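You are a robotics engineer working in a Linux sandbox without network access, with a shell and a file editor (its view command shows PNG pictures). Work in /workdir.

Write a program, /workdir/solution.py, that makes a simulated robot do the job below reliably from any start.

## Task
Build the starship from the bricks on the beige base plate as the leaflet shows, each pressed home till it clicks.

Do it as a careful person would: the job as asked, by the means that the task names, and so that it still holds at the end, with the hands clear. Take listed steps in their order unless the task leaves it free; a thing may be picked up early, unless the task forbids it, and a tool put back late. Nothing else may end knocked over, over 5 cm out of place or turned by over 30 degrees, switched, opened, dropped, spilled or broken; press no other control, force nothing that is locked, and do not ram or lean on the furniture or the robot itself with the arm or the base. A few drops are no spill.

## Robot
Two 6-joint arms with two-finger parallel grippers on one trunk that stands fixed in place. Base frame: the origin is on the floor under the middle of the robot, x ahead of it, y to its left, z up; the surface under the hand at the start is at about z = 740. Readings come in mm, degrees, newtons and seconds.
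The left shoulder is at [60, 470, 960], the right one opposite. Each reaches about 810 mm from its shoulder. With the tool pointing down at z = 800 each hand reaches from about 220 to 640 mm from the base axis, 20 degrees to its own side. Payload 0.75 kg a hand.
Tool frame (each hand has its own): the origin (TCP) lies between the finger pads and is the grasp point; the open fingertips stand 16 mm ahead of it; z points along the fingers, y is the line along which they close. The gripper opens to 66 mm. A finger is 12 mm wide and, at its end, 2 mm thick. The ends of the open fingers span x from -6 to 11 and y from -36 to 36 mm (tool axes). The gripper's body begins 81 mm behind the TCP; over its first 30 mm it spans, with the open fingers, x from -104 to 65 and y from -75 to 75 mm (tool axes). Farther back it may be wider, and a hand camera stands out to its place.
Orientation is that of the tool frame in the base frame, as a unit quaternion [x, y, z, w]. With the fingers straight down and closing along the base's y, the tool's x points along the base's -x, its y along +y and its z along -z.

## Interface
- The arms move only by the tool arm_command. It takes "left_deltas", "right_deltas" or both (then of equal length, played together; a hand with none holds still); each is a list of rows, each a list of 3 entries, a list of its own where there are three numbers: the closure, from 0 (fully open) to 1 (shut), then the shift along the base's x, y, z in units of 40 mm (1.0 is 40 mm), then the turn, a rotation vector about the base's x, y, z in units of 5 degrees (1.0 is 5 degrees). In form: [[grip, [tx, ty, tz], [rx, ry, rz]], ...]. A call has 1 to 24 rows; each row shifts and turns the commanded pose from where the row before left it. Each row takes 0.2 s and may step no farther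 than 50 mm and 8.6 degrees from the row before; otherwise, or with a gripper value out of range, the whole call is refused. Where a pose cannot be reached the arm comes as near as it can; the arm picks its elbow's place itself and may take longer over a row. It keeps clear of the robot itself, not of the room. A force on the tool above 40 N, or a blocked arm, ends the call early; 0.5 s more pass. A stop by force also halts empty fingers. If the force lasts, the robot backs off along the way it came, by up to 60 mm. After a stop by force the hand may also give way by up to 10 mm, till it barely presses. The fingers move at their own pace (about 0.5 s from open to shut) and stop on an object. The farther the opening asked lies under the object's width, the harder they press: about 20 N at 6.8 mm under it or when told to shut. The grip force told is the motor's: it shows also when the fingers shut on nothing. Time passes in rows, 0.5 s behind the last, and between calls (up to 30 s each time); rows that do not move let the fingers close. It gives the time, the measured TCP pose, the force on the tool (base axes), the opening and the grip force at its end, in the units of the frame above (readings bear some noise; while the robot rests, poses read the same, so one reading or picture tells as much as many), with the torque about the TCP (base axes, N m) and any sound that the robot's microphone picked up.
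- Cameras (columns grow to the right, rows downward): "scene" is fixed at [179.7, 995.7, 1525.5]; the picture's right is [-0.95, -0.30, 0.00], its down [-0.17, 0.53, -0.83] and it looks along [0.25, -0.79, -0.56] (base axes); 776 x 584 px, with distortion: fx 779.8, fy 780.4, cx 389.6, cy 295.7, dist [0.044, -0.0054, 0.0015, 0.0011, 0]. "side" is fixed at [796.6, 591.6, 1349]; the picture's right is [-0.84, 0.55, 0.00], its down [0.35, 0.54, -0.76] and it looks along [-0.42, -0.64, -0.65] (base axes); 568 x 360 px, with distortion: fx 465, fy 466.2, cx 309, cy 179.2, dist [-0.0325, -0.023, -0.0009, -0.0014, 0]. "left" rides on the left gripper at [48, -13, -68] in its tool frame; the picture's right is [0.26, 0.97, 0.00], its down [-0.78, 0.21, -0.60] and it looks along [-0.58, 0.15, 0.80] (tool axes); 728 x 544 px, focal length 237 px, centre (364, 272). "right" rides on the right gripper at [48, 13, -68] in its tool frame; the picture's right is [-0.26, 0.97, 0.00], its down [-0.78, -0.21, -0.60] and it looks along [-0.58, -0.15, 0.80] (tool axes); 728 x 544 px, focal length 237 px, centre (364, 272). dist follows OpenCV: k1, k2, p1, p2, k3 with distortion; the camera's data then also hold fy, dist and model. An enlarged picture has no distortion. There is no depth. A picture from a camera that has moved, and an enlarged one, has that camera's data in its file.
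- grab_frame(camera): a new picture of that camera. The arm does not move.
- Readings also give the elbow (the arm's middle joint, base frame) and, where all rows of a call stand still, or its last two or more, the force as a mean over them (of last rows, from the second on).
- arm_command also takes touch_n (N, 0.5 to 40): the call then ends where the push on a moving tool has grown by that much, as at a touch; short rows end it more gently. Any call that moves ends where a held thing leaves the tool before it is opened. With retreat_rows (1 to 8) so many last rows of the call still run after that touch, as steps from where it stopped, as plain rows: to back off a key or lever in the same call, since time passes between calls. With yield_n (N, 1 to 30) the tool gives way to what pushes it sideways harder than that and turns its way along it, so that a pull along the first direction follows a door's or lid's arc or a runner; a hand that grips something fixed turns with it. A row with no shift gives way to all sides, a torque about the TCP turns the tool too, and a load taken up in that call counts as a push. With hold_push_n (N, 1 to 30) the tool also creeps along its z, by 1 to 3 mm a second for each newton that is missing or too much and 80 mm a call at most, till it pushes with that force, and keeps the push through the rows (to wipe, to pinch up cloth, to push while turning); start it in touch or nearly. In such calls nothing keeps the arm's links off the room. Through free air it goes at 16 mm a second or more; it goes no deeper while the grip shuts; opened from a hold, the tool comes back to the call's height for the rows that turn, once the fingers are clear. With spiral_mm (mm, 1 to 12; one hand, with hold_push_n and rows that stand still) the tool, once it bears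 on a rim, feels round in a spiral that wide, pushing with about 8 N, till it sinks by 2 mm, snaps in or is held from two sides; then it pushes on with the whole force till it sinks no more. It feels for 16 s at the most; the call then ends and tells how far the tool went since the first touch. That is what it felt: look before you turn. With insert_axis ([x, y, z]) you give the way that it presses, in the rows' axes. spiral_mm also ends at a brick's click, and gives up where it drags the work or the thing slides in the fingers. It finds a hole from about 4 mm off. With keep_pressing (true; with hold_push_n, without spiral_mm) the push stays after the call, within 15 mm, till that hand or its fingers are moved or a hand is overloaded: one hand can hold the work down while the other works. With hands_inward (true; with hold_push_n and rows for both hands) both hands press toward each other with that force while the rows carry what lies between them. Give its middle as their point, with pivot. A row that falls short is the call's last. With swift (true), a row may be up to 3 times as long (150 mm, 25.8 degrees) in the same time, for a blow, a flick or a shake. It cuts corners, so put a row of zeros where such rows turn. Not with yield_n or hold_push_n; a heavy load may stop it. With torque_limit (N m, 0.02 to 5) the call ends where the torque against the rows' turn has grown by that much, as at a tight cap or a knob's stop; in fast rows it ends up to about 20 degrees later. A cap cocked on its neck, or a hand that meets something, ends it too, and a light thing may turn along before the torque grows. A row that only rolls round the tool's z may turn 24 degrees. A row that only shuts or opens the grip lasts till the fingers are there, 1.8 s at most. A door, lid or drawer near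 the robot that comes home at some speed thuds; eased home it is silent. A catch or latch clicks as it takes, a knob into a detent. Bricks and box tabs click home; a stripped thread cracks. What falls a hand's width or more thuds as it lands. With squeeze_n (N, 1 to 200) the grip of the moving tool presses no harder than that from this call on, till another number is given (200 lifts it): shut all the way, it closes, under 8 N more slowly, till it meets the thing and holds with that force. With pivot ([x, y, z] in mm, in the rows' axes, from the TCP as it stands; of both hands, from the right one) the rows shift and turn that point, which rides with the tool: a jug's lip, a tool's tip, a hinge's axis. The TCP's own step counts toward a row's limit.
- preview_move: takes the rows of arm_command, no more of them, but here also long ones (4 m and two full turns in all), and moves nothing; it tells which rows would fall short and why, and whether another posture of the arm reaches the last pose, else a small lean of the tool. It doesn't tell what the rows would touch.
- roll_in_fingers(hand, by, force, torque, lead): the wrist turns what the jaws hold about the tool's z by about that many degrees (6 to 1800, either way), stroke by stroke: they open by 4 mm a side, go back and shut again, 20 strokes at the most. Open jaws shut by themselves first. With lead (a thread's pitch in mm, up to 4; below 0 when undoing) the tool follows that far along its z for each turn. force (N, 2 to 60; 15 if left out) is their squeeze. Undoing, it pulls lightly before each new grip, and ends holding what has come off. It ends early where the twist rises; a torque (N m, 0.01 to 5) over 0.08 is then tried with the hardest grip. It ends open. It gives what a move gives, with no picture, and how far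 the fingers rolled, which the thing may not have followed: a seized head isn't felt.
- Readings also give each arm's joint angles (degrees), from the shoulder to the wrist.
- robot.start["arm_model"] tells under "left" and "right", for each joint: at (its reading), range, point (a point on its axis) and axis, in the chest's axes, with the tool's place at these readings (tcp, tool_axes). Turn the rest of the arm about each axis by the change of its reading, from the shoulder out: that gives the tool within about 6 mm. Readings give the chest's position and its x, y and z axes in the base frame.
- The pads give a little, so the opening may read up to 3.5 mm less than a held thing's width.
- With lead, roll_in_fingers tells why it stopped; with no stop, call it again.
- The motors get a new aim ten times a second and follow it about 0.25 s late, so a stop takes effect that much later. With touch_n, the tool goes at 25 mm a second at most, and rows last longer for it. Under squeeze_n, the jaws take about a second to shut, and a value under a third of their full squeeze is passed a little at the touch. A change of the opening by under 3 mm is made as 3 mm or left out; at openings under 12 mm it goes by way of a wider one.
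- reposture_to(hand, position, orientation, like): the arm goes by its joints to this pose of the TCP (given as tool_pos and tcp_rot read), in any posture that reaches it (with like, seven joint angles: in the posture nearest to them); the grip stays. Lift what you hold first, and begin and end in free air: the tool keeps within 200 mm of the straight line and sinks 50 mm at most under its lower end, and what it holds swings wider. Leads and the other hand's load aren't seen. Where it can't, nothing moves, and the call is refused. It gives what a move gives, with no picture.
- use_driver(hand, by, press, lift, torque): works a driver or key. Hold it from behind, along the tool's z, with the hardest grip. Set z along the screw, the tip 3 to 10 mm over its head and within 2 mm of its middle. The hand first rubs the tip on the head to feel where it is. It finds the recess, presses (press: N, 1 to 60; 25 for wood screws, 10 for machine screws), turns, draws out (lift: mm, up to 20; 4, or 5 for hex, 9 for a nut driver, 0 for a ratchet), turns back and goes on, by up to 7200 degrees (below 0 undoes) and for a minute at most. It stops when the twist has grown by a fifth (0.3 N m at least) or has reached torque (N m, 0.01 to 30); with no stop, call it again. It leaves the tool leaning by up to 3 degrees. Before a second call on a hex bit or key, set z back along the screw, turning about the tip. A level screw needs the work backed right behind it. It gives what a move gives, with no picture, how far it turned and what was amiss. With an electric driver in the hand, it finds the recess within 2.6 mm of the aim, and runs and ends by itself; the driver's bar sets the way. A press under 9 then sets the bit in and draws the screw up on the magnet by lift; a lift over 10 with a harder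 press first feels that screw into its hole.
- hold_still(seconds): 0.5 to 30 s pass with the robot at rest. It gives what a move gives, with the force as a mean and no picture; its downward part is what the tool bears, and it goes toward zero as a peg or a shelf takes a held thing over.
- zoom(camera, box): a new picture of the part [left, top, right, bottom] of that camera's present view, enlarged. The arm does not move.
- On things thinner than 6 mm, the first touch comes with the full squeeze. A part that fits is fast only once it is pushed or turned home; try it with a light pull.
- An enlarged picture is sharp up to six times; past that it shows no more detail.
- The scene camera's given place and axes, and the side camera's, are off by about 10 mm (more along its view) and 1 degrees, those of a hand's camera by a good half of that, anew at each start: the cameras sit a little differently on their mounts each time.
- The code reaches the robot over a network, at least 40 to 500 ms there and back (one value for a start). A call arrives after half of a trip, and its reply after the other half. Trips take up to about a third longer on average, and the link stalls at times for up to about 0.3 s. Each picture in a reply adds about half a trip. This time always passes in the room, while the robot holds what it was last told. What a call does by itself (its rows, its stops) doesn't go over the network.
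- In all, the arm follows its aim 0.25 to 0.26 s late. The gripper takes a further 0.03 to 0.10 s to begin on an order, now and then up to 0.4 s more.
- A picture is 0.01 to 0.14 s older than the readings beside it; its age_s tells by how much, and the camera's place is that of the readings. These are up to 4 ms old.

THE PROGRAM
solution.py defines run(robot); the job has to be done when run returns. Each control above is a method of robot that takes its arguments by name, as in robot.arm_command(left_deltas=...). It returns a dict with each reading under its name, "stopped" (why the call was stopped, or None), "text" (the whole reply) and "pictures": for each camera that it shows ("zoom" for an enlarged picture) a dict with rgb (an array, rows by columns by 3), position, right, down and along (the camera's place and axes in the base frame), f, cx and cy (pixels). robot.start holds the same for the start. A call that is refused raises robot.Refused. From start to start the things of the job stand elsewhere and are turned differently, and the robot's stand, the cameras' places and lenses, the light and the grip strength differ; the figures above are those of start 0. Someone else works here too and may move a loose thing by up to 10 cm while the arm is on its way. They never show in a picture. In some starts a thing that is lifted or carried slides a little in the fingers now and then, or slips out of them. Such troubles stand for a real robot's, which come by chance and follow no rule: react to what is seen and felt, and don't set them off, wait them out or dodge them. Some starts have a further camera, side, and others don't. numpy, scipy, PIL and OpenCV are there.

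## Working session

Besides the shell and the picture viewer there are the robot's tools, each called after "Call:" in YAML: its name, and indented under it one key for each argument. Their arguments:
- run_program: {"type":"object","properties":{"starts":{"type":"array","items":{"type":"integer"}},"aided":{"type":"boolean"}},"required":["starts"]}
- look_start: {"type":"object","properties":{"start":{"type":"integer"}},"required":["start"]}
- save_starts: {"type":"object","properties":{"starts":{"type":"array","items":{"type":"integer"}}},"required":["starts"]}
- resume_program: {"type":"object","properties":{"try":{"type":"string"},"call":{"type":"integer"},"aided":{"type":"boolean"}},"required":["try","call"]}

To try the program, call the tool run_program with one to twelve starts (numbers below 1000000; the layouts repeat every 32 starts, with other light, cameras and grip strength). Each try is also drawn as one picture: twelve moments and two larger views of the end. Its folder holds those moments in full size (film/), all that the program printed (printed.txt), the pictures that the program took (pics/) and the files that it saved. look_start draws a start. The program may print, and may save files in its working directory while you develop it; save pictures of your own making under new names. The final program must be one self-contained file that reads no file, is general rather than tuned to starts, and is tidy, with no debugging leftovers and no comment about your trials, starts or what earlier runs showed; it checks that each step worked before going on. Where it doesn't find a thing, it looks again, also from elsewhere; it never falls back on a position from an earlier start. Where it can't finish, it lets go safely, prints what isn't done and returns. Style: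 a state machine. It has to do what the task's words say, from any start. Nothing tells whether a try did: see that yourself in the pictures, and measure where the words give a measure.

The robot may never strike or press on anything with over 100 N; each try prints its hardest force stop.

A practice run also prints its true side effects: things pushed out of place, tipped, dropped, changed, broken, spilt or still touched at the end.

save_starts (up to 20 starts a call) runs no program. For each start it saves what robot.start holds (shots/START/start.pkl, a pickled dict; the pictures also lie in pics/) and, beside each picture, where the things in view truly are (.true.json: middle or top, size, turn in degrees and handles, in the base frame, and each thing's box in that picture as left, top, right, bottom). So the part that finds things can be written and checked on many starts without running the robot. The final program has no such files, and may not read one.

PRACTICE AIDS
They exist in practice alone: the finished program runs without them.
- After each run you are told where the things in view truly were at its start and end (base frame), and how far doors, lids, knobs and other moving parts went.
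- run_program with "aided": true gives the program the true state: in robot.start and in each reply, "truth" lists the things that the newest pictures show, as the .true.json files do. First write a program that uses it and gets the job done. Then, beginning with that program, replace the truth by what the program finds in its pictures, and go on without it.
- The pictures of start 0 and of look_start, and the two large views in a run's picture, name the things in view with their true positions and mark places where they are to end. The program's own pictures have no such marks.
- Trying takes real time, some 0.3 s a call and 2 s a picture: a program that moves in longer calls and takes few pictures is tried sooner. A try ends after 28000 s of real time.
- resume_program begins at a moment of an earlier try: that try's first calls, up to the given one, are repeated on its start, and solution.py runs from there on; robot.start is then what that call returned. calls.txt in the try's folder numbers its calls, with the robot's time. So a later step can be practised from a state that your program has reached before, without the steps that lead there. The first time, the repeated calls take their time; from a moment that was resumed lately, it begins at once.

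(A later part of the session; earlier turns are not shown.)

```bash
cd /workdir; for s in 39 71 49 81 145 109 63; do echo "== $s"; python3 dev/summ.py 037_start$s; grep HARD runs/037_start$s/log.txt; done
```

```text
== 39
== 037_start39 grip ['24.8']
  94 t 189 LAY_OUT  cost 3.1 missing [] HARD
  96 t 196 red 2x2S        No l c75.6 t45  tw29 (nohold) MISSED HARD
 111 t 222 red 2x2S        No l c78.0 t44   MISSED HARD
 125 t 247 red 2x2S        No l c173.2! t40  tw37  MISSED HARD
 137 t 269 blue 2x2S       No l c42.6 t29  tw15  SET_DOWN HARD
 156 t 302 blue 2x2S       No l c44.0 t10   SET_DOWN HARD
 175 t 338 blue 2x2S       No r c51.2 t-35 tw44 ! DROPPED
 186 t 356 LOST  HARD
 198 t 383 blue 2x2S       No l c34.0 t0    SET_DOWN HARD
 222 t 427 blue 2x2S       No r c34.3 t-35 tw15  SET_DOWN HARD
 242 t 458 FINISH 
[94] HARD 19 [('red 2x2 slope', [627.0, 18.0, 748.0], 69, False), ('blue 2x2 slope', [640.0, 220.0, 744.0], 43, False)]
[109] HARD 19 [('blue 2x2 slope', [640.0, 220.0, 744.0], 43, False), ('red 2x2 slope', [627.0, 20.0, 748.0], 76, False)]
[123] HARD 19 [('blue 2x2 slope', [640.0, 220.0, 744.0], 43, False), ('red 2x2 slope', [628.0, 16.0, 749.0], 170, True)]
[135] HARD 19 [('blue 2x2 slope', [640.0, 220.0, 744.0], 43, False)]
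[154] HARD 19 [('blue 2x2 slope', [536.0, 135.0, 753.0], 44, False)]
[171] HARD 19 [('blue 2x2 slope', [429.0, 52.0, 753.0], 51, False)]
[196] HARD 19 [('blue 2x2 slope', [423.0, 58.0, 753.0], 34, False)]
[218] HARD 19 [('blue 2x2 slope', [418.0, 76.0, 753.0], 34, False)]
[242] HARD 19 []
== 71
== 037_start71 grip ['22.9']
 108 t 226 LAY_OUT  cost 3.2 missing [] HARD HARD
 112 t 240 LOST  HARD
 135 t 310 dk 2x4          No l c11.0 t15   SET_DOWN HARD
 153 t 343 red 2x2S        No l c140.5! t50  tw14  MISSED HARD
 166 t 362 red 2x2S        No l c158.5! t49  tw14  MISSED HARD
 178 t 381 red 2x2S        No l c171.1! t50   MISSED HARD
 195 t 404 blue 2x2S       No l c42.7 t29  tw15  SET_DOWN HARD
 212 t 431 blue 2x2S       No l c45.3 t14   SET_DOWN HARD
 234 t 461 blue 2x2S       No l c54.0 t15   SET_DOWN HARD
 254 t 487 FINISH 
[108] HARD 19 [('red 2x2 slope', [629.0, 19.0, 748.0], 70, False), ('blue 2x2 slope', [641.0, 221.0, 744.0], 43, False)]
[110] HARD 19 [('blue 2x2 slope', [641.0, 221.0, 744.0], 43, False), ('red 2x2 slope', [630.0, 17.0, 748.0], 140, True)]
[133] HARD 19 [('blue 2x2 slope', [641.0, 221.0, 744.0], 43, False), ('red 2x2 slope', [630.0, 17.0, 748.0], 140, True)]
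[151] HARD 19 [('blue 2x2 slope', [641.0, 221.0, 744.0], 43, False), ('red 2x2 slope', [630.0, 17.0, 748.0], 140, True)]
[164] HARD 19 [('blue 2x2 slope', [641.0, 221.0, 744.0], 43, False), ('red 2x2 slope', [629.0, 8.0, 748.0], 159, True)]
[176] HARD 19 [('blue 2x2 slope', [641.0, 221.0, 744.0], 43, False), ('red 2x2 slope', [630.0, 9.0, 748.0], 171, True)]
[193] HARD 19 [('blue 2x2 slope', [641.0, 221.0, 744.0], 43, False)]
[210] HARD 19 [('blue 2x2 slope', [501.0, 51.0, 753.0], 45, False)]
[232] HARD 19 [('blue 2x2 slope', [490.0, 51.0, 753.0], 54, False)]
[254] HARD 19 []
== 49
== 037_start49 grip ['27.3']
  98 t 183 LAY_OUT  cost 2.0 missing [] HARD
 102 t 195 grey 2x6        No l c15.6 t30   SET_DOWN HARD HARD
 126 t 230 red 2x4         No l c106.2! t50  tw14  SET_DOWN HARD
 146 t 263 dk 2x4          No r c27.6 t40  tw29  SET_DOWN HARD
 164 t 287 FINISH 
[98] HARD 19 [('red 2x4', [641.0, 29.0, 754.0], 110, True), ('dark grey 2x4', [623.0, -43.0, 754.0], 28, False)]
[122] HARD 19 [('red 2x4', [641.0, 29.0, 754.0], 51, False), ('dark grey 2x4', [623.0, -43.0, 754.0], 28, False)]
[124] HARD 19 [('dark grey 2x4', [623.0, -43.0, 754.0], 28, False), ('red 2x4', [642.0, 28.0, 754.0], 106, True)]
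[142] HARD 19 [('dark grey 2x4', [623.0, -43.0, 754.0], 28, False)]
[164] HARD 19 []
== 81
== 037_start81 grip ['27.5']
  98 t 222 LAY_OUT  cost 2.0 missing [] HARD
 102 t 235 grey 2x6        No l c15.7 t35   SET_DOWN HARD
 120 t 269 red 2x4         No l c108.4! t50  tw14  SET_DOWN HARD
 144 t 315 dk 2x4          No r c27.7 t40  tw30 ! DROPPED
 155 t 334 LOST  HARD
 165 t 354 dk 2x4          No r c38.6 t45   SET_DOWN HARD
 182 t 382 FINISH 
[98] HARD 19 [('dark grey 2x4', [624.0, -44.0, 754.0], 29, False), ('red 2x4', [641.0, 28.0, 754.0], 111, True)]
[118] HARD 19 [('dark grey 2x4', [624.0, -44.0, 754.0], 29, False), ('red 2x4', [641.0, 28.0, 754.0], 105, True)]
[140] HARD 19 [('dark grey 2x4', [624.0, -44.0, 754.0], 29, False)]
[163] HARD 19 [('dark grey 2x4', [635.0, -20.0, 754.0], 39, False)]
[182] HARD 19 []
== 145
== 037_start145 grip ['31.0']
 101 t 194 LAY_OUT  cost 2.1 missing [] HARD
 103 t 202 grey 2x6        No l c15.7 t35   SET_DOWN HARD
 125 t 235 red 2x4         No l c106.2! t50  tw14  SET_DOWN HARD
 144 t 267 dk 2x4          No r c27.9 t39  tw29  SET_DOWN HARD
 160 t 289 FINISH 
[101] HARD 19 [('red 2x4', [642.0, 29.0, 754.0], 113, True), ('dark grey 2x4', [625.0, -44.0, 754.0], 30, False)]
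[123] HARD 19 [('red 2x4', [642.0, 29.0, 754.0], 106, True), ('dark grey 2x4', [625.0, -44.0, 754.0], 30, False)]
[140] HARD 19 [('dark grey 2x4', [625.0, -44.0, 754.0], 30, False)]
[160] HARD 19 []
== 109
== 037_start109 grip ['6.2']
 104 t 230 LAY_OUT  cost 2.2 missing [] HARD
 108 t 243 dk 2x4          No l c52.9 t39  tw14  SET_DOWN HARD
 128 t 283 red 2x2S        No l c40.4 t39  tw14  SET_DOWN HARD
 148 t 324 grey 2x6        No r c29.6 t-30  SET_DOWN HARD
 164 t 353 FINISH 
[104] HARD 19 [('dark grey 2x4', [635.0, 74.0, 747.0], 50, False), ('red 2x2 slope', [618.0, 136.0, 748.0], 40, False), ('grey 2x6', [304.0, -115.0, 747.0], 30, False)]
[125] HARD 19 [('red 2x2 slope', [618.0, 136.0, 748.0], 40, False), ('grey 2x6', [304.0, -115.0, 747.0], 30, False)]
[144] HARD 19 [('grey 2x6', [304.0, -115.0, 747.0], 30, False)]
[164] HARD 19 []
== 63
== 037_start63 grip []
 114 t 246 SEARCH 
 151 t 331 LAY_OUT  cost 0.8 missing [] HARD
 151 t 331 FINISH 
[151] HARD 19 []
```

```bash
cd /workdir; cat src/g_plan.py
```

```text
# ---------------------------------------------------------------------------
# Choosing grips, and places to put a brick down. All choices are rated by costs.
# ---------------------------------------------------------------------------

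TILTS = np.arange(-35, 51, 5)               # of the hand as it takes a brick
DROP_TILTS = np.arange(-45, 66, 5)          # and as it lets one go; the steepest need a small fall
GRIP_HEIGHT = 3.8           # of the fingertips above the bottom of a brick that is to be pressed on
RELEASE_OPENING, TAMP_OPENING = 24.0, 6.4
SET_DOWN, FLIP, TOUCHING, AWKWARD, HOPELESS = 7.0, 14.0, 20.0, 50.0, 100.0
LEAN = np.array([9.0, 7.0])         # the roll and pitch with which a brick comes down on one corner
CORNERS = np.array([(1, 1), (1, -1), (-1, 1), (-1, -1)])


def pivot_of(shape, corner):
    """The point of a brick's underside about which it leans toward a corner."""
    return np.r_[corner * (shape.high[:2] - 3), -HEIGHT / 2]


def leaning(shape, corner, share=1.0):
    """The pose of a brick that leans toward a corner, in the frame of the upright one."""
    rotation, pivot = turn(share * np.r_[LEAN * corner[::-1] * (-1, 1), 0]), pivot_of(shape, corner)
    return pose(rotation, pivot - rotation @ pivot)


def tips_pose(tilt):
    """The tool at heading 0, with the lowest corner of its tips at z = 0 and the pads' hold over the origin."""
    rotation = tool_rotation(0, tilt)
    tips = TIP_CORNERS @ rotation.T
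    return pose(rotation, [0.09 * tilt - tips[:, 0].mean(), 0, -tips[:, 2].min()])


TIPS_POSES = np.array([tips_pose(tilt) for tilt in TILTS])


def tilt_cost(tools):
    tilt = np.degrees(np.arccos((-tools[..., 2, 2]).clip(-1, 1)))
    return 0.04 * tilt + 0.0013 * tilt ** 2


def likeness(tools, tool):
    """From 1 for poses that are turned like the tool to 0 for quite different ones."""
    return np.exp(4 * (dot(tools[:, :3, :3], tool[:3, :3]).sum(1) - 3))


def yawed(angles):
    return np.array([pose(turn(Z * angle)) for angle in angles])


def closing_axes(shape, down):
    """The level axes along which a resting brick can be taken, each with its cost."""
    if shape.form == "round" and abs(down[2]) > 0.9:
        return [(turn(Z * angle) @ Y, 0.0) for angle in range(0, 180, 15)]
    if shape.form == "round":
        return [(unit(np.cross(down, Z)), 0.0), (Z, 2.0)]
    axes = (Y, 0.0), (Z, 2.0), (X, 6.0 if shape.form == "slope" else float(shape.length > 2))
    return [(unit(axis - down * (axis @ down)), cost + 10 * abs(axis @ down)) for axis, cost in axes if abs(axis @ down) < 0.7]


@functools.lru_cache(64)
def usual_grips(shape, down):
    """Ways to hold a resting brick: the tool's poses in the brick's frame, the points that they hold, and costs."""
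    down, rows = np.array(down), []
    for (axis, cost), sign in itertools.product(closing_axes(shape, down), (1, -1)):
        frame = np.c_[np.cross(down, sign * axis), sign * axis, -down]
        low, high = (shape.extremes @ frame).min(0), (shape.extremes @ frame).max(0)
        tall, lengthwise = high[2] - low[2], shape.form == "slope" and axis[0] > 0.7
        middle = np.r_[shape.studs.mean(0), 0] if axis[2] > 0.9 else shape.middle + lengthwise * Z * (LIP - HEIGHT) / 2
        base = pose(frame, frame @ (middle @ frame[:, 0], (low[1] + high[1]) / 2, low[2]))
        heights = {2.2: 1, GRIP_HEIGHT: 0} if tall < 13 else {tall / 2 - 3.5: 0, tall - 5.5: 4}
        if lengthwise and abs(down[2]) > 0.7:
            heights = {LIP - 2: 1}
        offsets = [d for d in (0, 2, -2, 4.5, -4.5, 9, -9) if abs(d) < (high[0] - low[0]) / 2 - 3.5]
        for height, offset in itertools.product(heights, offsets):
            hold = base @ pose(None, (offset, 0, height))
            rows += [(hold @ tips, hold[:3, 3], cost + 0.15 * abs(offset) + heights[height]) for tips in TIPS_POSES]
    return [np.array(column) for column in zip(*rows)]


@functools.cache
def odd_grips(shape):
    """The same for want of room or reach: from any side, on any part of two opposite faces."""
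    axes = [Z, -Z] + [turn(Z * angle) @ X for angle in range(0, 360, 30 if shape.form == "round" else 90)]
    grid, rows = np.mgrid[-26:27, 0:1, -26:27].reshape(3, -1).T, []
    for axis, spin in itertools.product(axes, range(0, 360, 10)):
        rotation, sides = turn_onto(Y, axis) @ turn(Y * spin), np.sort(shape.corners @ axis)[[0, -1]]
        across, along = grid[shape.contains((grid + sides[:, None, None] * Y) @ rotation.T, 0.3).all(0)].T[::2]
        for x, depth in itertools.product(range(across.min() + 1, across.max(), 2), (3, 4.5, 6.5, 9)):
            covered = along[np.abs(across - x) < 5]
            bite = np.count_nonzero(covered < covered.min() + depth - 1.2)
            hold = rotation @ (x, STUD_HEIGHT / 2 * axis[2], covered.min() + depth)
            rows.append((pose(rotation, hold - rotation @ TIPS), hold,
                         4 + 180 / bite + 0.3 * np.linalg.norm(hold - shape.mass_centre)))
    return [np.array(column) for column in zip(*rows)]


def grips_for(brick, odd):
    """Ways to take a brick as it lies. The open fingers may come down twisted against it, and more level than it
    is: they turn it as they close. Returns the grips, and for each way its grip's index, the pose in which the
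    fingers come down, the opening and a cost."""
    shape, up, rows = brick.shape, brick.pose[2, :3], []
    sets = [odd_grips(shape)] if odd else [usual_grips(shape, tuple(down.round(6))) for down in near_downs(shape, -up)]
    held, holds, costs = (np.concatenate(column) for column in zip(*sets))
    held, holds, costs = (column[held[:, :3, 2] @ up < -0.4] for column in (held, holds, costs))
    closing = held[:, :3, 1]
    widths, slants = np.ptp(closing @ shape.extremes.T, axis=1), np.degrees(np.arcsin((closing @ up).clip(-1, 1)))
    most_twist = np.where(widths > 20, 15, 45) * (shape.form != "round")
    for share, twist in itertools.product((0.0, 0.5, 1.0), range(-45, 46, 15)):
        k = np.flatnonzero((abs(twist) <= most_twist) & (np.abs(slants) >= 8 * (share > 0)))
        if len(k):
            roll, askew = share * slants[k], held[k]
            turns = Rotation.from_rotvec(roll[:, None] * unit(np.cross(up, closing[k])), degrees=True).as_matrix()
            askew[:, :3, 3] -= holds[k]
            askew[:, :3] = turn(up * twist) @ turns @ askew[:, :3]
            askew[:, :3, 3] += holds[k]
            openings = (widths[k] + 10 * np.sin(np.radians(abs(twist)))) / np.cos(np.radians(twist)) + 0.15 * np.abs(roll) + 9
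            rows.append((k, askew, openings, costs[k] + 0.14 * abs(twist) + 0.004 * twist ** 2 + 0.4 * np.abs(roll)))
    return held, *(np.concatenate(column) for column in zip(*rows))


def flips_left(shape, downs):
    """How many times a brick that rests this way has to be turned over till it stands upright."""
    x, y, z = np.moveaxis(downs, -1, 0)
    if shape.form == "slope":
        return np.select([z < -0.9, x < -0.9, (x > 0.3) & (np.abs(y) < 0.5)], [0, 1, 1.9], 2.2)
    return np.select([z < -0.9, z < 0.5], [0, 1 + 0.1 * (shape.length - 2) * np.abs(x)], 2)


def tipping(brick, grips):
    """For grips (rotations) and each of the DROP_TILTS: the flips that are left once the brick is let go,
    and the cost of putting it down like that."""
    tools = np.array([tool_rotation(0, tilt) for tilt in range(DROP_TILTS[0] - 10, DROP_TILTS[-1] + 11, 5)])
    downs = np.einsum("gij,tj->gti", grips, -tools[:, 2])
    rested = roll_out(brick.shape, downs)
    flips = flips_left(brick.shape, rested)
    risk = np.lib.stride_tricks.sliding_window_view(flips, 5, axis=1) @ [0.15, 0.25, 0.2, 0.25, 0.15]
    tumble = 0.1 * np.maximum(np.degrees(np.arccos(dot(downs, rested).clip(-1, 1))) - 3, 0) + tilt_cost(tools)
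    steep = 0.3 * np.abs(DROP_TILTS - DROP_TILTS.clip(TILTS[0], TILTS[-1]))
    return flips[:, 2:-2], (SET_DOWN + 4 * brick.moves + tumble[:, 2:-2] + steep
                            + FLIP * (1 + 0.2 * brick.moves) * np.maximum(risk, flips[:, 2:-2]))


def bearing_points(shape):
    """Where the fingertips can press on a brick's top, the middle first, and the normal of the surface there."""
    middle, reach = -2.7 * (shape.name == "2x2 slope"), 4.7 * (shape.length - 2)
    planes = shape.outer[shape.outer[:, 2] > 0.05]
    for x in dict.fromkeys((middle, middle - reach, middle + reach)):
        heights = -(planes[:, 3] + planes[:, 0] * x) / planes[:, 2]
        yield np.r_[x, 0, heights.min()], planes[heights.argmin(), :3]


def with_room(costs, relief, tools, openings):
    """The costs with what the hand's want of room adds; those that are far from the best are dropped."""
    order, result = np.argsort(costs), np.full(len(costs), np.inf)
    for chosen in np.split(order, range(500, len(order), 500)):
        chosen = chosen[costs[chosen] < min(result.min(), HOPELESS)]
        if len(chosen):
            result[chosen] = costs[chosen] + relief.costs(tools[chosen], np.broadcast_to(openings, len(costs))[chosen])
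    return result


@dataclass
class Plan:
    """How a brick is taken, and for which part (None if it is only in the way)."""
    arm: Arm
    brick: Brick
    part: Part
    held: np.ndarray
    askew: np.ndarray
    opening: float
    cost: float
    cramped: bool


class Planner:
    def __init__(self, scene, arms):
        self.scene, self.arms = scene, arms
        self.failed = []        # tool poses at which the part that is due hasn't gone on

    def plate_cost(self, plate):
        """How awkward the parts that are still to come are to reach with the plate at this pose."""
        cells = np.array([plate @ shifted(part.cell, Z * (GRIP_HEIGHT - HEIGHT / 2))
                          for part in LEAFLET if part not in self.scene.built])
        tools = cells[:, None] @ (yawed((0, 180))[:, None] @ TIPS_POSES[TILTS <= 45]).reshape(-1, 4, 4)
        costs = np.min([arm.chain.strain(tools) for arm in self.arms], axis=0) + 3 * tilt_cost(tools)
        return (costs.min(1).clip(max=TOUCHING) ** 2).mean() ** 0.5

    def lay_out(self):
        """The best of the plate's four turns, and a pose close to that where the arms reach all parts well."""
        start, options = levelled(self.scene.plate), []
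        relief = Relief(self.scene.ground, start[:3, 3], self.scene.solids())
        rim = PLATE.points[~PLATE.detail] * (1.05, 1.05, 0)
        shifts = [np.zeros(3)] + [turn(Z * direction) @ X * length for direction in range(0, 360, 45) for length in (12, 24)]
        for shift, yaw in itertools.product(shifts, (0, 8, -8, 15, -15)):
            moved = nudged(start, np.r_[shift, 0, 0, yaw])
            in_the_way = np.abs(relief.gaps(apply(moved, rim), relief.heights) - PLATE_THICKNESS).max() > 2
            effort = 0.04 * np.linalg.norm(shift) + 0.06 * abs(yaw) + (0.7 + 3 * in_the_way) * bool(yaw or shift.any())
            options += [(self.plate_cost(moved @ quarter) + effort, start @ quarter, moved @ quarter)
                        for quarter in yawed((0, 90, 180, 270))]
        return min(options, key=lambda option: option[0])[1:]

    def leanings(self, arm, grips, part, cell):
        """For each corner and grip, the tool's pose with the brick leaning on that corner, and its cost.
        The low corner has to be at the far end from a part that the brick abuts."""
        leans = np.array([shifted(leaning(part.shape, corner), Z) for corner in CORNERS])
        tools = levelled(self.scene.plate) @ cell @ leans[:, None] @ grips
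        blocked = CORNERS @ (self.scene.away_from_neighbour(part) @ cell[:3, :2]) < -0.5
        return tools, np.where(blocked[:, None], np.inf, arm.chain.strain(tools) + 0.5 * tilt_cost(tools))

    def low_corners(self, arm, held, part, cell):
        """The corners on which the held brick can come down, the best first."""
        tools, costs = (column[:, 0] for column in self.leanings(arm, inverse(held)[None], part, cell))
        costs = costs + self.scene.relief(tools[0, :3, 3]).costs(tools, arm.opening + 1.5)
        return [CORNERS[k] for k in np.argsort(costs) if costs[k] <= costs.min() + 4]

    def crowding(self, tools, part):
        """For poses of the tool on the plate: how closely the fingers that hold a part pass the one that it abuts."""
        away, body = self.scene.away_from_neighbour(part), apply(part.cell, part.shape.corners)
        corners = np.hstack([finger_corners(2 * part.shape.high[1], side).reshape(2, 4, 3) for side in (-1, 1)])
        tips, backs = (ends @ tools[:, :3, :3].swapaxes(1, 2) + tools[:, None, :3, 3] for ends in corners)
        share = ((body[:, 2].max() - tips[..., 2]) / np.maximum(backs - tips, 1e-3)[..., 2]).clip(0, 1)
        gaps = (tips @ away + share * np.minimum((backs - tips) @ away, 0)).min(1) - (body @ away).min()
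        return 3 * away.any() * np.square((1.8 - gaps).clip(0, 2.5))

    def placing(self, arm, grips, part):
        """For each grip, the cost of pressing the part on with it, and the brick's pose on the plate."""
        shape, plate = part.shape, levelled(self.scene.plate)
        tips = grips[:, :3] @ np.c_[TIP_CORNERS, np.ones(2)].T
        tilt = np.degrees(np.arctan2(-grips[:, 2, 0], -grips[:, 2, 2]))
        hold = tips.mean(2) + 0.09 * tilt[:, None] * np.cross(Z, grips[:, :3, 1]) - shape.middle
        quality = (np.square(tips[:, 2].min(1) + HEIGHT / 2 - GRIP_HEIGHT) + 0.15 * dot(hold[:, :2], hold[:, :2])
                   + np.square(grips[:, 2, 1] / 0.05) + np.square(grips[:, 0, 1] / 0.05) * (shape.symmetry < 4)
                   + 0.5 * np.maximum(-8 - tilt, 0))
        cells = part.cell @ yawed(range(0, 360, 360 // shape.symmetry))
        on_plate = (cells[:, None] @ grips).reshape(-1, 4, 4)
        tools = plate @ on_plate
        leaned = np.concatenate([self.leanings(arm, grips, part, cell)[1].min(0) for cell in cells])
        costs = (np.tile(quality, len(cells)) + arm.chain.strain(tools) + 3 * tilt_cost(tools) + 0.4 * leaned
                 + self.crowding(on_plate, part) + sum(4 * likeness(tools, failed) for failed in self.failed))
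        costs = with_room(costs, self.scene.relief(tools[0, :3, 3]), tools, RELEASE_OPENING).reshape(len(cells), -1)
        return costs.min(0), cells[costs.argmin(0)]

    def tampings(self, arm, part, cell, others):
        """Ways to press with the fingertips on a part, and then on those of the others that lie bare: the tool's
        pose on the plate, the point of the tool that bears, and the forces."""
        plate, own, rest = levelled(self.scene.plate), [], []
        relief = Relief(self.scene.ground, plate[:3, 3], [(part.shape, plate @ cell), *self.scene.solids()])
        others = sorted(others, key=lambda other: np.linalg.norm(other.cell[:3, 3] - cell[:3, 3]))
        for shape, where in [(part.shape, cell)] + [(other.shape, other.cell) for other in others]:
            yaws = yawed(range(0, 360, 90 if shape.symmetry == 4 else 180))
            turns = (yaws[:, None] @ TIPS_POSES[np.abs(TILTS) >= 10]).reshape(-1, 4, 4)
            for place, normal in bearing_points(shape):
                points = TIP_CORNERS[(normal @ turns[:, :3, :3] @ TIP_CORNERS.T).argmin(1)]
                turns[:, :3, 3] = place - np.einsum("nij,nj->ni", turns[:, :3, :3], points)
                tools = shifted(plate, Z * 2) @ where @ turns
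                costs = (arm.chain.strain(tools) + tilt_cost(tools) + relief.costs(tools, TAMP_OPENING)
                         - 3 * likeness(tools, arm.tool))
                k = costs.argmin()
                if where is cell or costs[k] < TOUCHING:
                    (own if where is cell else rest).append((where @ turns[k], points[k]))
        return ([(*own[0], (24, 33))] + [(*way, (33, 46)) for way in own[1:] + own[:1]]
                + [(*way, (24,)) for way in rest[:6]])

    def picking(self, brick, part, at_hand=None, inertia=0.0):
        """The best way to take a brick: to press it on at once, or to put it down in a better attitude.
        With inertia, the arm at hand is preferred as it stands."""
        relief, plans = self.scene.relief(brick.pose[:3, 3], brick), []
        least_placing = 0 if part is None else self.least_placing(part)
        for odd in (False, True):
            held, index, askew, openings, extra = grips_for(brick, odd)
            rotations, which = np.unique(held[:, :3, :3].round(4), axis=0, return_inverse=True)
            set_down = tipping(brick, rotations)[1].min(1)[which.ravel()] + least_placing
            tools = brick.pose @ askew
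            extra += tilt_cost(tools) + sum(8 * likeness(tools, failed) for failed in brick.failed)
            if at_hand is not None:
                extra += 2 * inertia * np.clip(3 - dot(tools[:, :3, :3], at_hand.tool[:3, :3]).sum(1), 0, 0.3) ** 0.5
            for arm in self.arms:
                after = set_down if odd or part is None else np.minimum(set_down, self.placing(arm, held, part)[0])
                costs = extra + after[index] + arm.chain.strain(tools) + inertia * (arm is not at_hand)
                with_hand = with_room(costs, relief, tools, openings)
                k = with_hand.argmin()
                plans.append(Plan(arm, brick, part, held[index[k]], askew[k], openings[k], with_hand[k],
                                  with_hand[k] > costs[k] + TOUCHING))
            plan = min(plans, key=lambda plan: plan.cost)
            if plan.cost < AWKWARD and not plan.cramped:
                break
        return plan

    def in_the_way(self, brick, part):
        """The loose bricks that keep the hand from the best grip on this one."""
        loose, self.scene.bricks = self.scene.bricks, []
        plan, self.scene.bricks = self.picking(brick, part), loose
        hand = apply(brick.pose @ plan.askew, HAND + plan.opening / 2 * np.outer(HAND_OPENS, Y))
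        return [other for other in loose if other is not brick and other.shape.contains(apply(inverse(other.pose), hand), 12).any()]

    def good_grips(self, part):
        """For each arm, the best few grips with which it can press a part on, and their costs."""
        grips = usual_grips(part.shape, (0, 0, -1))[0]
        for arm in self.arms:
            costs = self.placing(arm, grips, part)[0]
            order = np.argsort(costs)
            best = order[np.unique(grips[order, :3, :3].round(2), axis=0, return_index=True)[1]]
            best = best[costs[best] < min(costs.min() + 6, HOPELESS)]
            if len(best):
                yield arm, grips[best], costs[best]

    def least_placing(self, part):
        return min([costs.min() for _, _, costs in self.good_grips(part)], default=HOPELESS / 2)

    def outlook(self, part, places, yaws):
        """The cost of taking an upright brick from these places, at these yaws, and pressing it on."""
        result = np.full((len(places), len(yaws)), HOPELESS / 2)
        for arm, grips, costs in self.good_grips(part):
            tools = np.tile(yawed(yaws)[:, None] @ grips, (len(places), 1, 1, 1, 1))
            tools[..., :3, 3] += places[:, None, None] + Z * HEIGHT / 2
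            result = np.minimum(result, (costs + arm.chain.strain(tools) + tilt_cost(tools)).min(2))
        return result

    def want_of_height(self, tools, low):
        """By how much the tool has to be raised at these poses for the hand's low points to clear the ground."""
        points = HAND[low] @ tools[..., :3, :3].swapaxes(-1, -2) + tools[..., None, :3, 3]
        pixels = np.int32(Chart.pixel(points)).clip(0, np.subtract(self.scene.ground.shape[::-1], 1))
        return (self.scene.ground[pixels[..., 1], pixels[..., 0]] + 1.2 * HAND_MARGINS[low] - points[..., 2]).max(-1, initial=0)

    def setting_down(self, arm, brick, held, part):
        """The best way to put down a brick that sits in the hand like this: its cost and the tool's pose."""
        shape, yaws = brick.shape, np.arange(0, 360, 15)
        places, room = self.scene.free_spots()
        costs = (0.15 * np.maximum(shape.high[0] + 28 - room, 0) + 1000 * (room < shape.high[0] + 8)
                 + 0.004 * np.linalg.norm(places - arm.tool[:3, 3], axis=1) + 1.5 * (places[:, 2] < BOARD_Z)
                 + 0.006 * np.abs(places[:, 1]) + 1000 * (np.linalg.norm(places - arm.chain.shoulder, axis=1) > 720))
        chosen = np.argsort(costs)[:200]
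        places, costs = places[chosen], costs[chosen]
        flips, tip_costs = (column[0] for column in tipping(brick, inverse(held)[None, :3, :3]))
        outlook = np.zeros((len(places), len(yaws))) if part is None else self.outlook(part, places, yaws)
        tools, totals = [], []
        for k in np.argsort(tip_costs)[:5]:
            level = pose(tool_rotation(0, DROP_TILTS[k]))
            level[:3, 3] -= np.r_[(level @ held)[:2, 3], apply(level @ held, shape.extremes)[:, 2].min()]
            tool = np.tile(yawed(yaws) @ level, (len(places), 1, 1, 1))
            tool[..., :3, 3] += places[:, None]
            fall = self.want_of_height(tool, apply(level, HAND)[:, 2] < 1.2 * HAND_MARGINS)
            tool[..., 2, 3] += fall
            rotation = (level @ held)[:3, :3]
            yaw = heading_of((turn_onto(rotation[:, 2], Z) @ rotation)[:, 0])
            later = outlook.min(1, keepdims=True) if flips[k] else np.roll(outlook, -round(yaw / 15), axis=1)
            tools.append(tool.reshape(-1, 4, 4))
            totals.append((costs[:, None] + later + arm.chain.strain(tool) + 0.5 * fall).ravel() + tip_costs[k])
        tools = np.concatenate(tools)
        totals = np.concatenate(totals) + sum(4 * likeness(tools, failed) for failed in brick.failed)
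        best = np.argsort(totals)[:30]
        totals = [totals[k] + self.scene.relief(tools[k, :3, 3]).costs(tools[k, None], arm.opening + 12)[0] for k in best]
        return min(totals), tools[best[np.argmin(totals)]]
```

```bash
cd /workdir; cat src/h_build.py | sed -n 1,330p
```

```text
# ---------------------------------------------------------------------------
# The state machine
# ---------------------------------------------------------------------------

TIME_LIMIT = 6000.0
CELLS = [np.array([x, y, BOARD_Z]) for y, xs in ((-450, (320, 480, 640)), (-150, (640, 480, 320)),
                                                 (150, (320, 480, 640)), (450, (640, 480, 320))) for x in xs]
FARTHEST = 790.0            # from a shoulder, that a brick can be taken
GENTLE, FIRM = 6, 200       # limits to the squeeze, N
BOTTOM = -Z * HEIGHT / 2
ENGAGED = 1.0               # how high a brick stands on its studs once they have entered it
DIPPED = 1.4                # how low its pivot is once the corner has dipped between them


def around(point, half_x, half_y):
    return point + box_corners((-half_x, -half_y, 0), (half_x, half_y, 0))


def backed_off(tool, distance):
    """The tool raised square to the line along which its fingers close."""
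    return shifted(tool, distance * unit(Z - tool[:3, 1] * tool[2, 1]))


def believable(seen, known, eye):
    """A pose as seen, with no more change in depth than its change across the view bears out."""
    step, sight = (seen - known)[:3, 3], unit(known[:3, 3] - eye)
    most = 1.7 * np.linalg.norm(np.cross(step, sight))
    return shifted(seen, (np.clip(step @ sight, -most, most) - step @ sight) * sight)


class Seat:
    """How a brick stands to its place on the plate, in the frame of that place."""

    def __init__(self, place, brick, eye):
        self.pose = inverse(place) @ brick
        self.height = self.offset(BOTTOM)[2]
        angles = turn_of(self.pose[:3, :3])
        self.yaw, self.tilt = angles[2], np.linalg.norm(angles[:2])
        self.sight = apply(self.pose, BOTTOM) - apply(inverse(place), eye)

    def offset(self, point):
        return apply(self.pose, point) - point

    def misfit(self, height):
        """Its sideways offset if it stands that high; a picture tells depth less well than the rest."""
        return np.linalg.norm((self.offset(BOTTOM) - self.sight * (self.height - height) / self.sight[2])[:2])


class Builder:
    """Each state is a method that returns the next state:

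    calibrate_cameras > calibrate_arms > survey > identify > lay_out > choose > inspect > grasp > weigh > decide, then
    set_down > choose, or approach > land > hook > level > press > release > verify (> tamp > verify) > accept > choose.
    A brick that doesn't go on leads to lift_off > decide; one that isn't where it should be to lost, or search, > survey.
    The last part, or the last try, leads to finish.
    """

    def __init__(self, robot):
        self.sounds, self.tries = Counter(), Counter()      # both since the last part was done
        self.arms = [Arm(robot, side, self.sounds) for side in ("left", "right")]
        self.arm, self.scene = self.arms[0], Scene()
        self.planner = Planner(self.scene, self.arms)
        self.cells, self.suspects, self.spots = CELLS, [], []       # where to look: roughly, at any rate, if need be
        self.home = self.last_place = self.plan = self.correction = None
        self.held = self.cell = self.corner = self.seat = self.touched_at = None
        self.on_studs = False       # the held brick may have taken hold of studs
        self.unsure = False         # a brick has popped loose, and a later click may be its own

    def run(self):
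        state = self.calibrate_cameras
        while state is not None:
            try:
                state = state()
            except Dropped:
                state = self.dropped
            except (self.arm.robot.Refused, ValueError, cv2.error):
                state = self.recover if self.again("recover", 6) else None
            if state is not None and not self.arm.loaded and self.arm.reply["time"] > TIME_LIMIT:
                state = self.finish
        for part in LEAFLET:
            if part not in self.scene.built:
                print(f"Not done: {part}.")

    def again(self, name, limit):
        """Counts a try; tells whether it is within the limit."""
        self.tries[name] += 1
        return self.tries[name] <= limit

    @property
    def clicked(self):
        return self.sounds["click"] > self.sounds["pop"]

    # ---- Moving and looking ----

    def travel(self, target):
        load = [apply(self.held, self.plan.brick.shape.extremes)] if self.arm.loaded else []
        return any(self.arm.travel(target, self.scene.ceiling, load, clearance) for clearance in (20.0, 60.0))

    def park(self):
        target = pose(tool_rotation(0), (300, 400 * self.arm.sign, 980))
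        if self.arm.tool[2, 3] < 900:
            self.travel(target)
        self.arm.swing(target)

    def use(self, arm):
        if arm is not self.arm:
            self.park()
            self.arm = arm

    def nearest_arm(self, point):
        return min(self.arms, key=lambda arm: np.linalg.norm(point - arm.chain.shoulder) - 15 * (arm is self.arm))

    def viewer(self, spot):
        """The arm that looks at a spot. On the plate, where the ship may hide it, the arms take turns."""
        on_plate = np.linalg.norm((spot - self.scene.plate[:3, 3])[:2]) < 80
        return self.arms[(self.arms.index(self.nearest_arm(spot)) + on_plate * self.tries["search"]) % 2]

    def face(self, point, distance, tilt=12, swing=0.0):
        """Takes the hand camera to where it sees a point from this distance, clear of the fingers."""
        arm, tools, costs = self.arm, [], []
        for angle, share in itertools.product(range(tilt, 56, 3), (1.0, 0.5, 0.0)):
            rotation = tool_rotation(arm.chain.bearing(point) + share * swing, angle)
            tools.append(pose(rotation, point - rotation @ (distance * turn(-Y * 12) @ Z + arm.mount[:3, 3])))
            costs.append(0.1 * angle - 12 * share + max(arm.chain.bends(tools[-1])[1] - MAX_STRETCH, 0))
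        if not arm.loaded:
            arm.set_opening(FULL_OPENING)
        self.travel(tools[(arm.chain.strain(np.array(tools)).clip(max=HOPELESS) + costs).argmin()])

    def look(self, points):
        """A picture around the points, without the brick in the hand."""
        picture = self.arm.look(points)
        if self.arm.loaded:
            picture = picture.without([apply(self.arm.tool @ self.held, self.plan.brick.shape.extremes)], 0.5)
        return picture

    def find_plate(self):
        """Looks for the plate near its last place, then farther off. Returns the picture that shows it, or None."""
        scene = self.scene
        for distance, reach, swing in ((210, 25, 0), (330, 110, 0), (330, 110, -35), (330, 110, 35)):
            self.face(scene.plate[:3, 3], distance, swing=swing)
            picture = self.look(around(scene.plate[:3, 3], 70 + reach, 70 + reach))
            fit = search_plate(picture, scene.parts(), levelled(scene.plate), reach)
            if fit.share > 0.5 and fit.outline > 0.5:
                if np.linalg.norm(difference(fit.pose, scene.plate)[:2]) > 30:
                    self.home = levelled(fit.pose)
                scene.plate = fit.pose
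                return picture
        return None

    def track(self, picture, guess):
        """Follows the plate in a picture from close by."""
        parts = self.scene.parts()
        fit = count_studs(picture, parts, track_plate(picture, parts, guess), guess)
        if fit.share < 0.55 or fit.outline < 0.55:
            fit = max(fit, search_plate(picture, parts, guess, 20), key=lambda f: f.score)
        if fit.share > 0.42:
            self.scene.plate = fit.pose
        return fit.share > 0.42

    def measure_hold(self, guesses=(), blockers=()):
        """Finds from a close-up how the brick sits in the fingers; without guesses, whether it has slid in them."""
        arm, brick = self.arm, self.plan.brick
        picture = arm.look(apply(arm.tool @ self.held, 1.5 * brick.shape.corners)).unmasked()
        blockers, starts = [*arm.fingers(0.8), *blockers], guesses or [self.held]
        before = rate_pose(picture, [(brick.shape, np.eye(4))], arm.tool @ self.held, blockers)
        steps = [np.zeros(6)] + [sign * step for step in np.diag([2.5, 0, 2.5, 0, 8, 0])[[0, 2, 4]] for sign in (1, -1)]
        fit = Fit(before.pose)
        for step, start in itertools.product(steps, starts):
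            fit = max(fit, fit_brick(picture, brick, arm.tool @ nudged(start, step), blockers), key=lambda f: f.score)
            if not guesses and fit.share > brick.share - 0.08:
                break
        if fit.share > 0.4 and (guesses or fit.share > before.share + 0.04):
            seen = fit.pose if guesses else believable(fit.pose, before.pose, picture.eye)
            self.held, brick.share = inverse(arm.tool) @ seen, fit.share
        return fit.share > 0.4

    def watch(self, wide=False):
        """Measures the held brick against its place on the plate."""
        arm, scene, guess = self.arm, self.scene, self.scene.plate
        if self.touched_at is not None:
            guess = shifted(guess, (apply(arm.tool @ self.held, BOTTOM) - self.touched_at) * (0.5, 0.5, 0))
        near = pose(turn(Z * heading_of(-arm.tool[:3, 0])), apply(guess @ self.cell, BOTTOM))
        region = apply(guess, PLATE_CORNERS) if wide else apply(near, box_corners((-55, -48, 0), (25, 48, 0)))
        picture = self.look(region)
        seen = self.track(picture, guess) & self.measure_hold(blockers=scene.blockers())
        self.seat = Seat(scene.plate @ self.cell, arm.tool @ self.held, picture.eye)
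        self.touched_at = apply(arm.tool @ self.held, BOTTOM) if self.seat.height < 8 else None
        return seen

    def over_cell(self, height, outward, lean=1.0):
        """The tool's pose with the brick leaning on its low corner, which is so far above and outside its place."""
        leaned = leaning(self.plan.brick.shape, self.corner, lean)
        return self.scene.plate @ self.cell @ shifted(leaned, np.r_[outward * self.corner, height]) @ inverse(self.held)

    def pry(self):
        """Rolls the held brick off the studs, toward the plate's middle; bearing down keeps the plate flat."""
        arm, foot = self.arm, apply(self.arm.tool @ self.held, BOTTOM)
        across = unit(arm.tool[:3, 1] * (1, 1, 0))
        across *= np.copysign(1, (self.scene.plate[:3, 3] - foot) @ across)
        edge = apply(inverse(arm.tool), foot + across * (arm.opening + 1) / 2)
        arm.push(8, edge, pause=0)
        arm.turn_about(edge, np.outer((4, 8, 13, 18, 18, 18), np.cross(Z, across)))
        arm.push(0, edge)

    def lifts_plate(self):
        """Raises the held brick off the studs. Tells whether the plate came along, and if so sets it down again."""
        arm, scene = self.arm, self.scene
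        start, plate = arm.tool, scene.plate
        foot = apply(inverse(plate) @ start @ self.held, BOTTOM)
        arm.glide(shifted(start, Z * 14), stride=4, learn=False)
        found = self.track(self.look(apply(plate, PLATE_CORNERS)), plate)
        self.on_studs = not found or (apply(scene.plate, foot) - apply(plate, foot))[2] > 5
        if self.on_studs:
            scene.plate = plate
            arm.glide(shifted(start, -Z), stride=4, learn=False)
        return self.on_studs

    def seen_in_place(self, picture):
        scene, brick = self.scene, self.plan.brick
        brick.pose = scene.plate @ self.cell
        fit = fit_brick(picture, brick, brick.pose, scene.blockers())
        self.seat = Seat(brick.pose, fit.pose, picture.eye)
        return fit.share > 0.4 and self.seat.misfit(0.5) < 1.5 and abs(self.seat.yaw) < 6 and self.seat.tilt < 8

    def let_go(self, opening):
        arm = self.arm
        if arm.loaded:
            self.plan.brick.pose = arm.tool @ self.held
        arm.loaded = self.on_studs = False
        arm.move_fingers(min(opening, FULL_OPENING), squeeze_n=FIRM)
        arm.glide(backed_off(arm.tool, 40), stride=10, learn=False)

    def note_brick(self, picture, spot, reach, known=None, leaning=()):
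        """Puts the brick that a picture shows near a spot on record, in place of the known one. Returns it or None."""
        scene = self.scene
        brick = scene.identify(picture, spot, reach, known, leaning if known is None else [known.shape])
        if known in scene.bricks:
            scene.bricks.remove(known)
        if brick is None:
            self.last_place = spot
            return None
        if known or self.plan and np.linalg.norm(difference(brick.pose, self.plan.brick.pose)[:3]) < 8:
            brick.moves, brick.failed = self.plan.brick.moves, self.plan.brick.failed
        seen, brick.pose = brick.pose, scene.rested(brick, picture.eye)
        self.correction = seen[:3, 3] - brick.pose[:3, 3]
        scene.bricks.append(brick)
        return brick

    def note_released(self):
        """Looks where the brick lies that the hand has just let go."""
        brick = self.plan.brick
        brick.moves += 1
        place = brick.pose[:3, 3]
        found = self.note_brick(self.arm.look(around(place, 50, 50)), place, 20, brick)
        return self.choose if found else self.lost

    def glance(self, spots):
        """Notes the bricks that are in plain view at these spots, looking at several from one place."""
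        scene = self.scene
        while spots := [spot for spot in spots if not scene.explains(spot)]:
            first = min(spots, key=lambda spot: np.linalg.norm(spot - self.arm.tool[:3, 3])
                        + 1000 * (self.nearest_arm(spot) is not self.arm))
            group = [spot for spot in spots if np.linalg.norm(spot - first) < 150]
            spots = [spot for spot in spots if np.linalg.norm(spot - first) >= 150]
            self.use(self.nearest_arm(first))
            self.face((np.min(group, axis=0) + np.max(group, axis=0)) / 2, 240)
            for spot in itertools.filterfalse(scene.explains, group):
                picture = self.arm.look(around(spot, 50, 50))
                brick = self.note_brick(picture, spot, 20)
                if brick and not picture.shows(apply(brick.pose, brick.shape.outline + 7 * unit(brick.shape.outline))).all():
                    scene.bricks.remove(brick)

    def strays(self):
        """The spots where something loose lies on the plate."""
        self.use(self.nearest_arm(self.scene.plate[:3, 3]))
        picture = self.find_plate()
        return [] if picture is None else self.scene.strays(picture)

    # ---- States: getting to know the robot and the table ----

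    def calibrate_cameras(self):
        for self.arm in self.arms:
            self.park()
        for self.arm in self.arms:
            for heading in (0, 40, -40):
                self.arm.swing(pose(tool_rotation(heading, 0.4 * abs(heading)), (300, 400 * self.arm.sign, 980)))
                if self.arm.calibrate_camera():
                    break
        return self.calibrate_arms

    def calibrate_arms(self):
        """Both arms look at the plate from several sides; their joint readings are corrected to agree."""
        if not self.again("calibrate", 4):
            return self.finish
        scene, views, misfits = self.scene, [], []
        scene.plate, turned = None, 20 * (self.tries["calibrate"] - 1)
        for arm in sorted(self.arms, key=lambda arm: arm is not self.arm):
            self.use(arm)
            arm.set_opening(FULL_OPENING)
            self.travel(pose(tool_rotation((turned - 30) * arm.sign, 10), (430 - 2 * turned, 100 * arm.sign, 1030)))
            spotted = spot_plate(arm.zoom([0, 0, *arm.lens.size]))
            if spotted is not None and scene.plate is not None:
                spotted = max(spotted @ yawed((0, 90, 180, 270)), key=lambda p: p[:3, 0] @ scene.plate[:3, 0])
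            scene.plate = scene.plate if spotted is None else spotted
            if scene.plate is None:
                return self.calibrate_arms
            for distance, tilt, swing in ((290, 0, 0), (210, 10, -40), (210, 10, 40), (240, 30, 0), (180, -10, 0)):
                reach = 20 if sum(view[0] is arm for view in views) > 1 else 40
                self.face(scene.plate[:3, 3], distance, tilt, swing)
                picture = arm.look(apply(scene.plate, PLATE_CORNERS * (0.9 + reach / 100)))
                fit = search_plate(picture, scene.parts(), scene.plate, reach)
                if fit.share > 0.5:
                    views.append((arm, arm.joints, inverse(picture.camera) @ fit.pose))
                    scene.plate, misfits = calibrate_joints(self.arms, views, scene.plate)
        if min(sum(view[0] is arm for view in views) for arm in self.arms) < 3 or np.median(misfits) > 3.5:
            return self.calibrate_arms
        return self.survey

    def survey(self):
        """Charts the table, or a part of it, and marks the spots where something small lies."""
        scene, chart, searches = self.scene, Chart(), self.tries["search"]
        for cell in sorted(self.cells, key=lambda cell: cell[1] * self.arm.sign < 0):
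            self.use(self.nearest_arm(cell))
            self.face(cell, 330, 0, -(0.5, 0.0, 1.0)[searches % 3] * self.arm.chain.bearing(cell))
            chart.add(self.arm.look(around(cell, 125, 160)), cell)
        if self.cells is CELLS:
            scene.take_over(chart)
        if scene.board is None:
```

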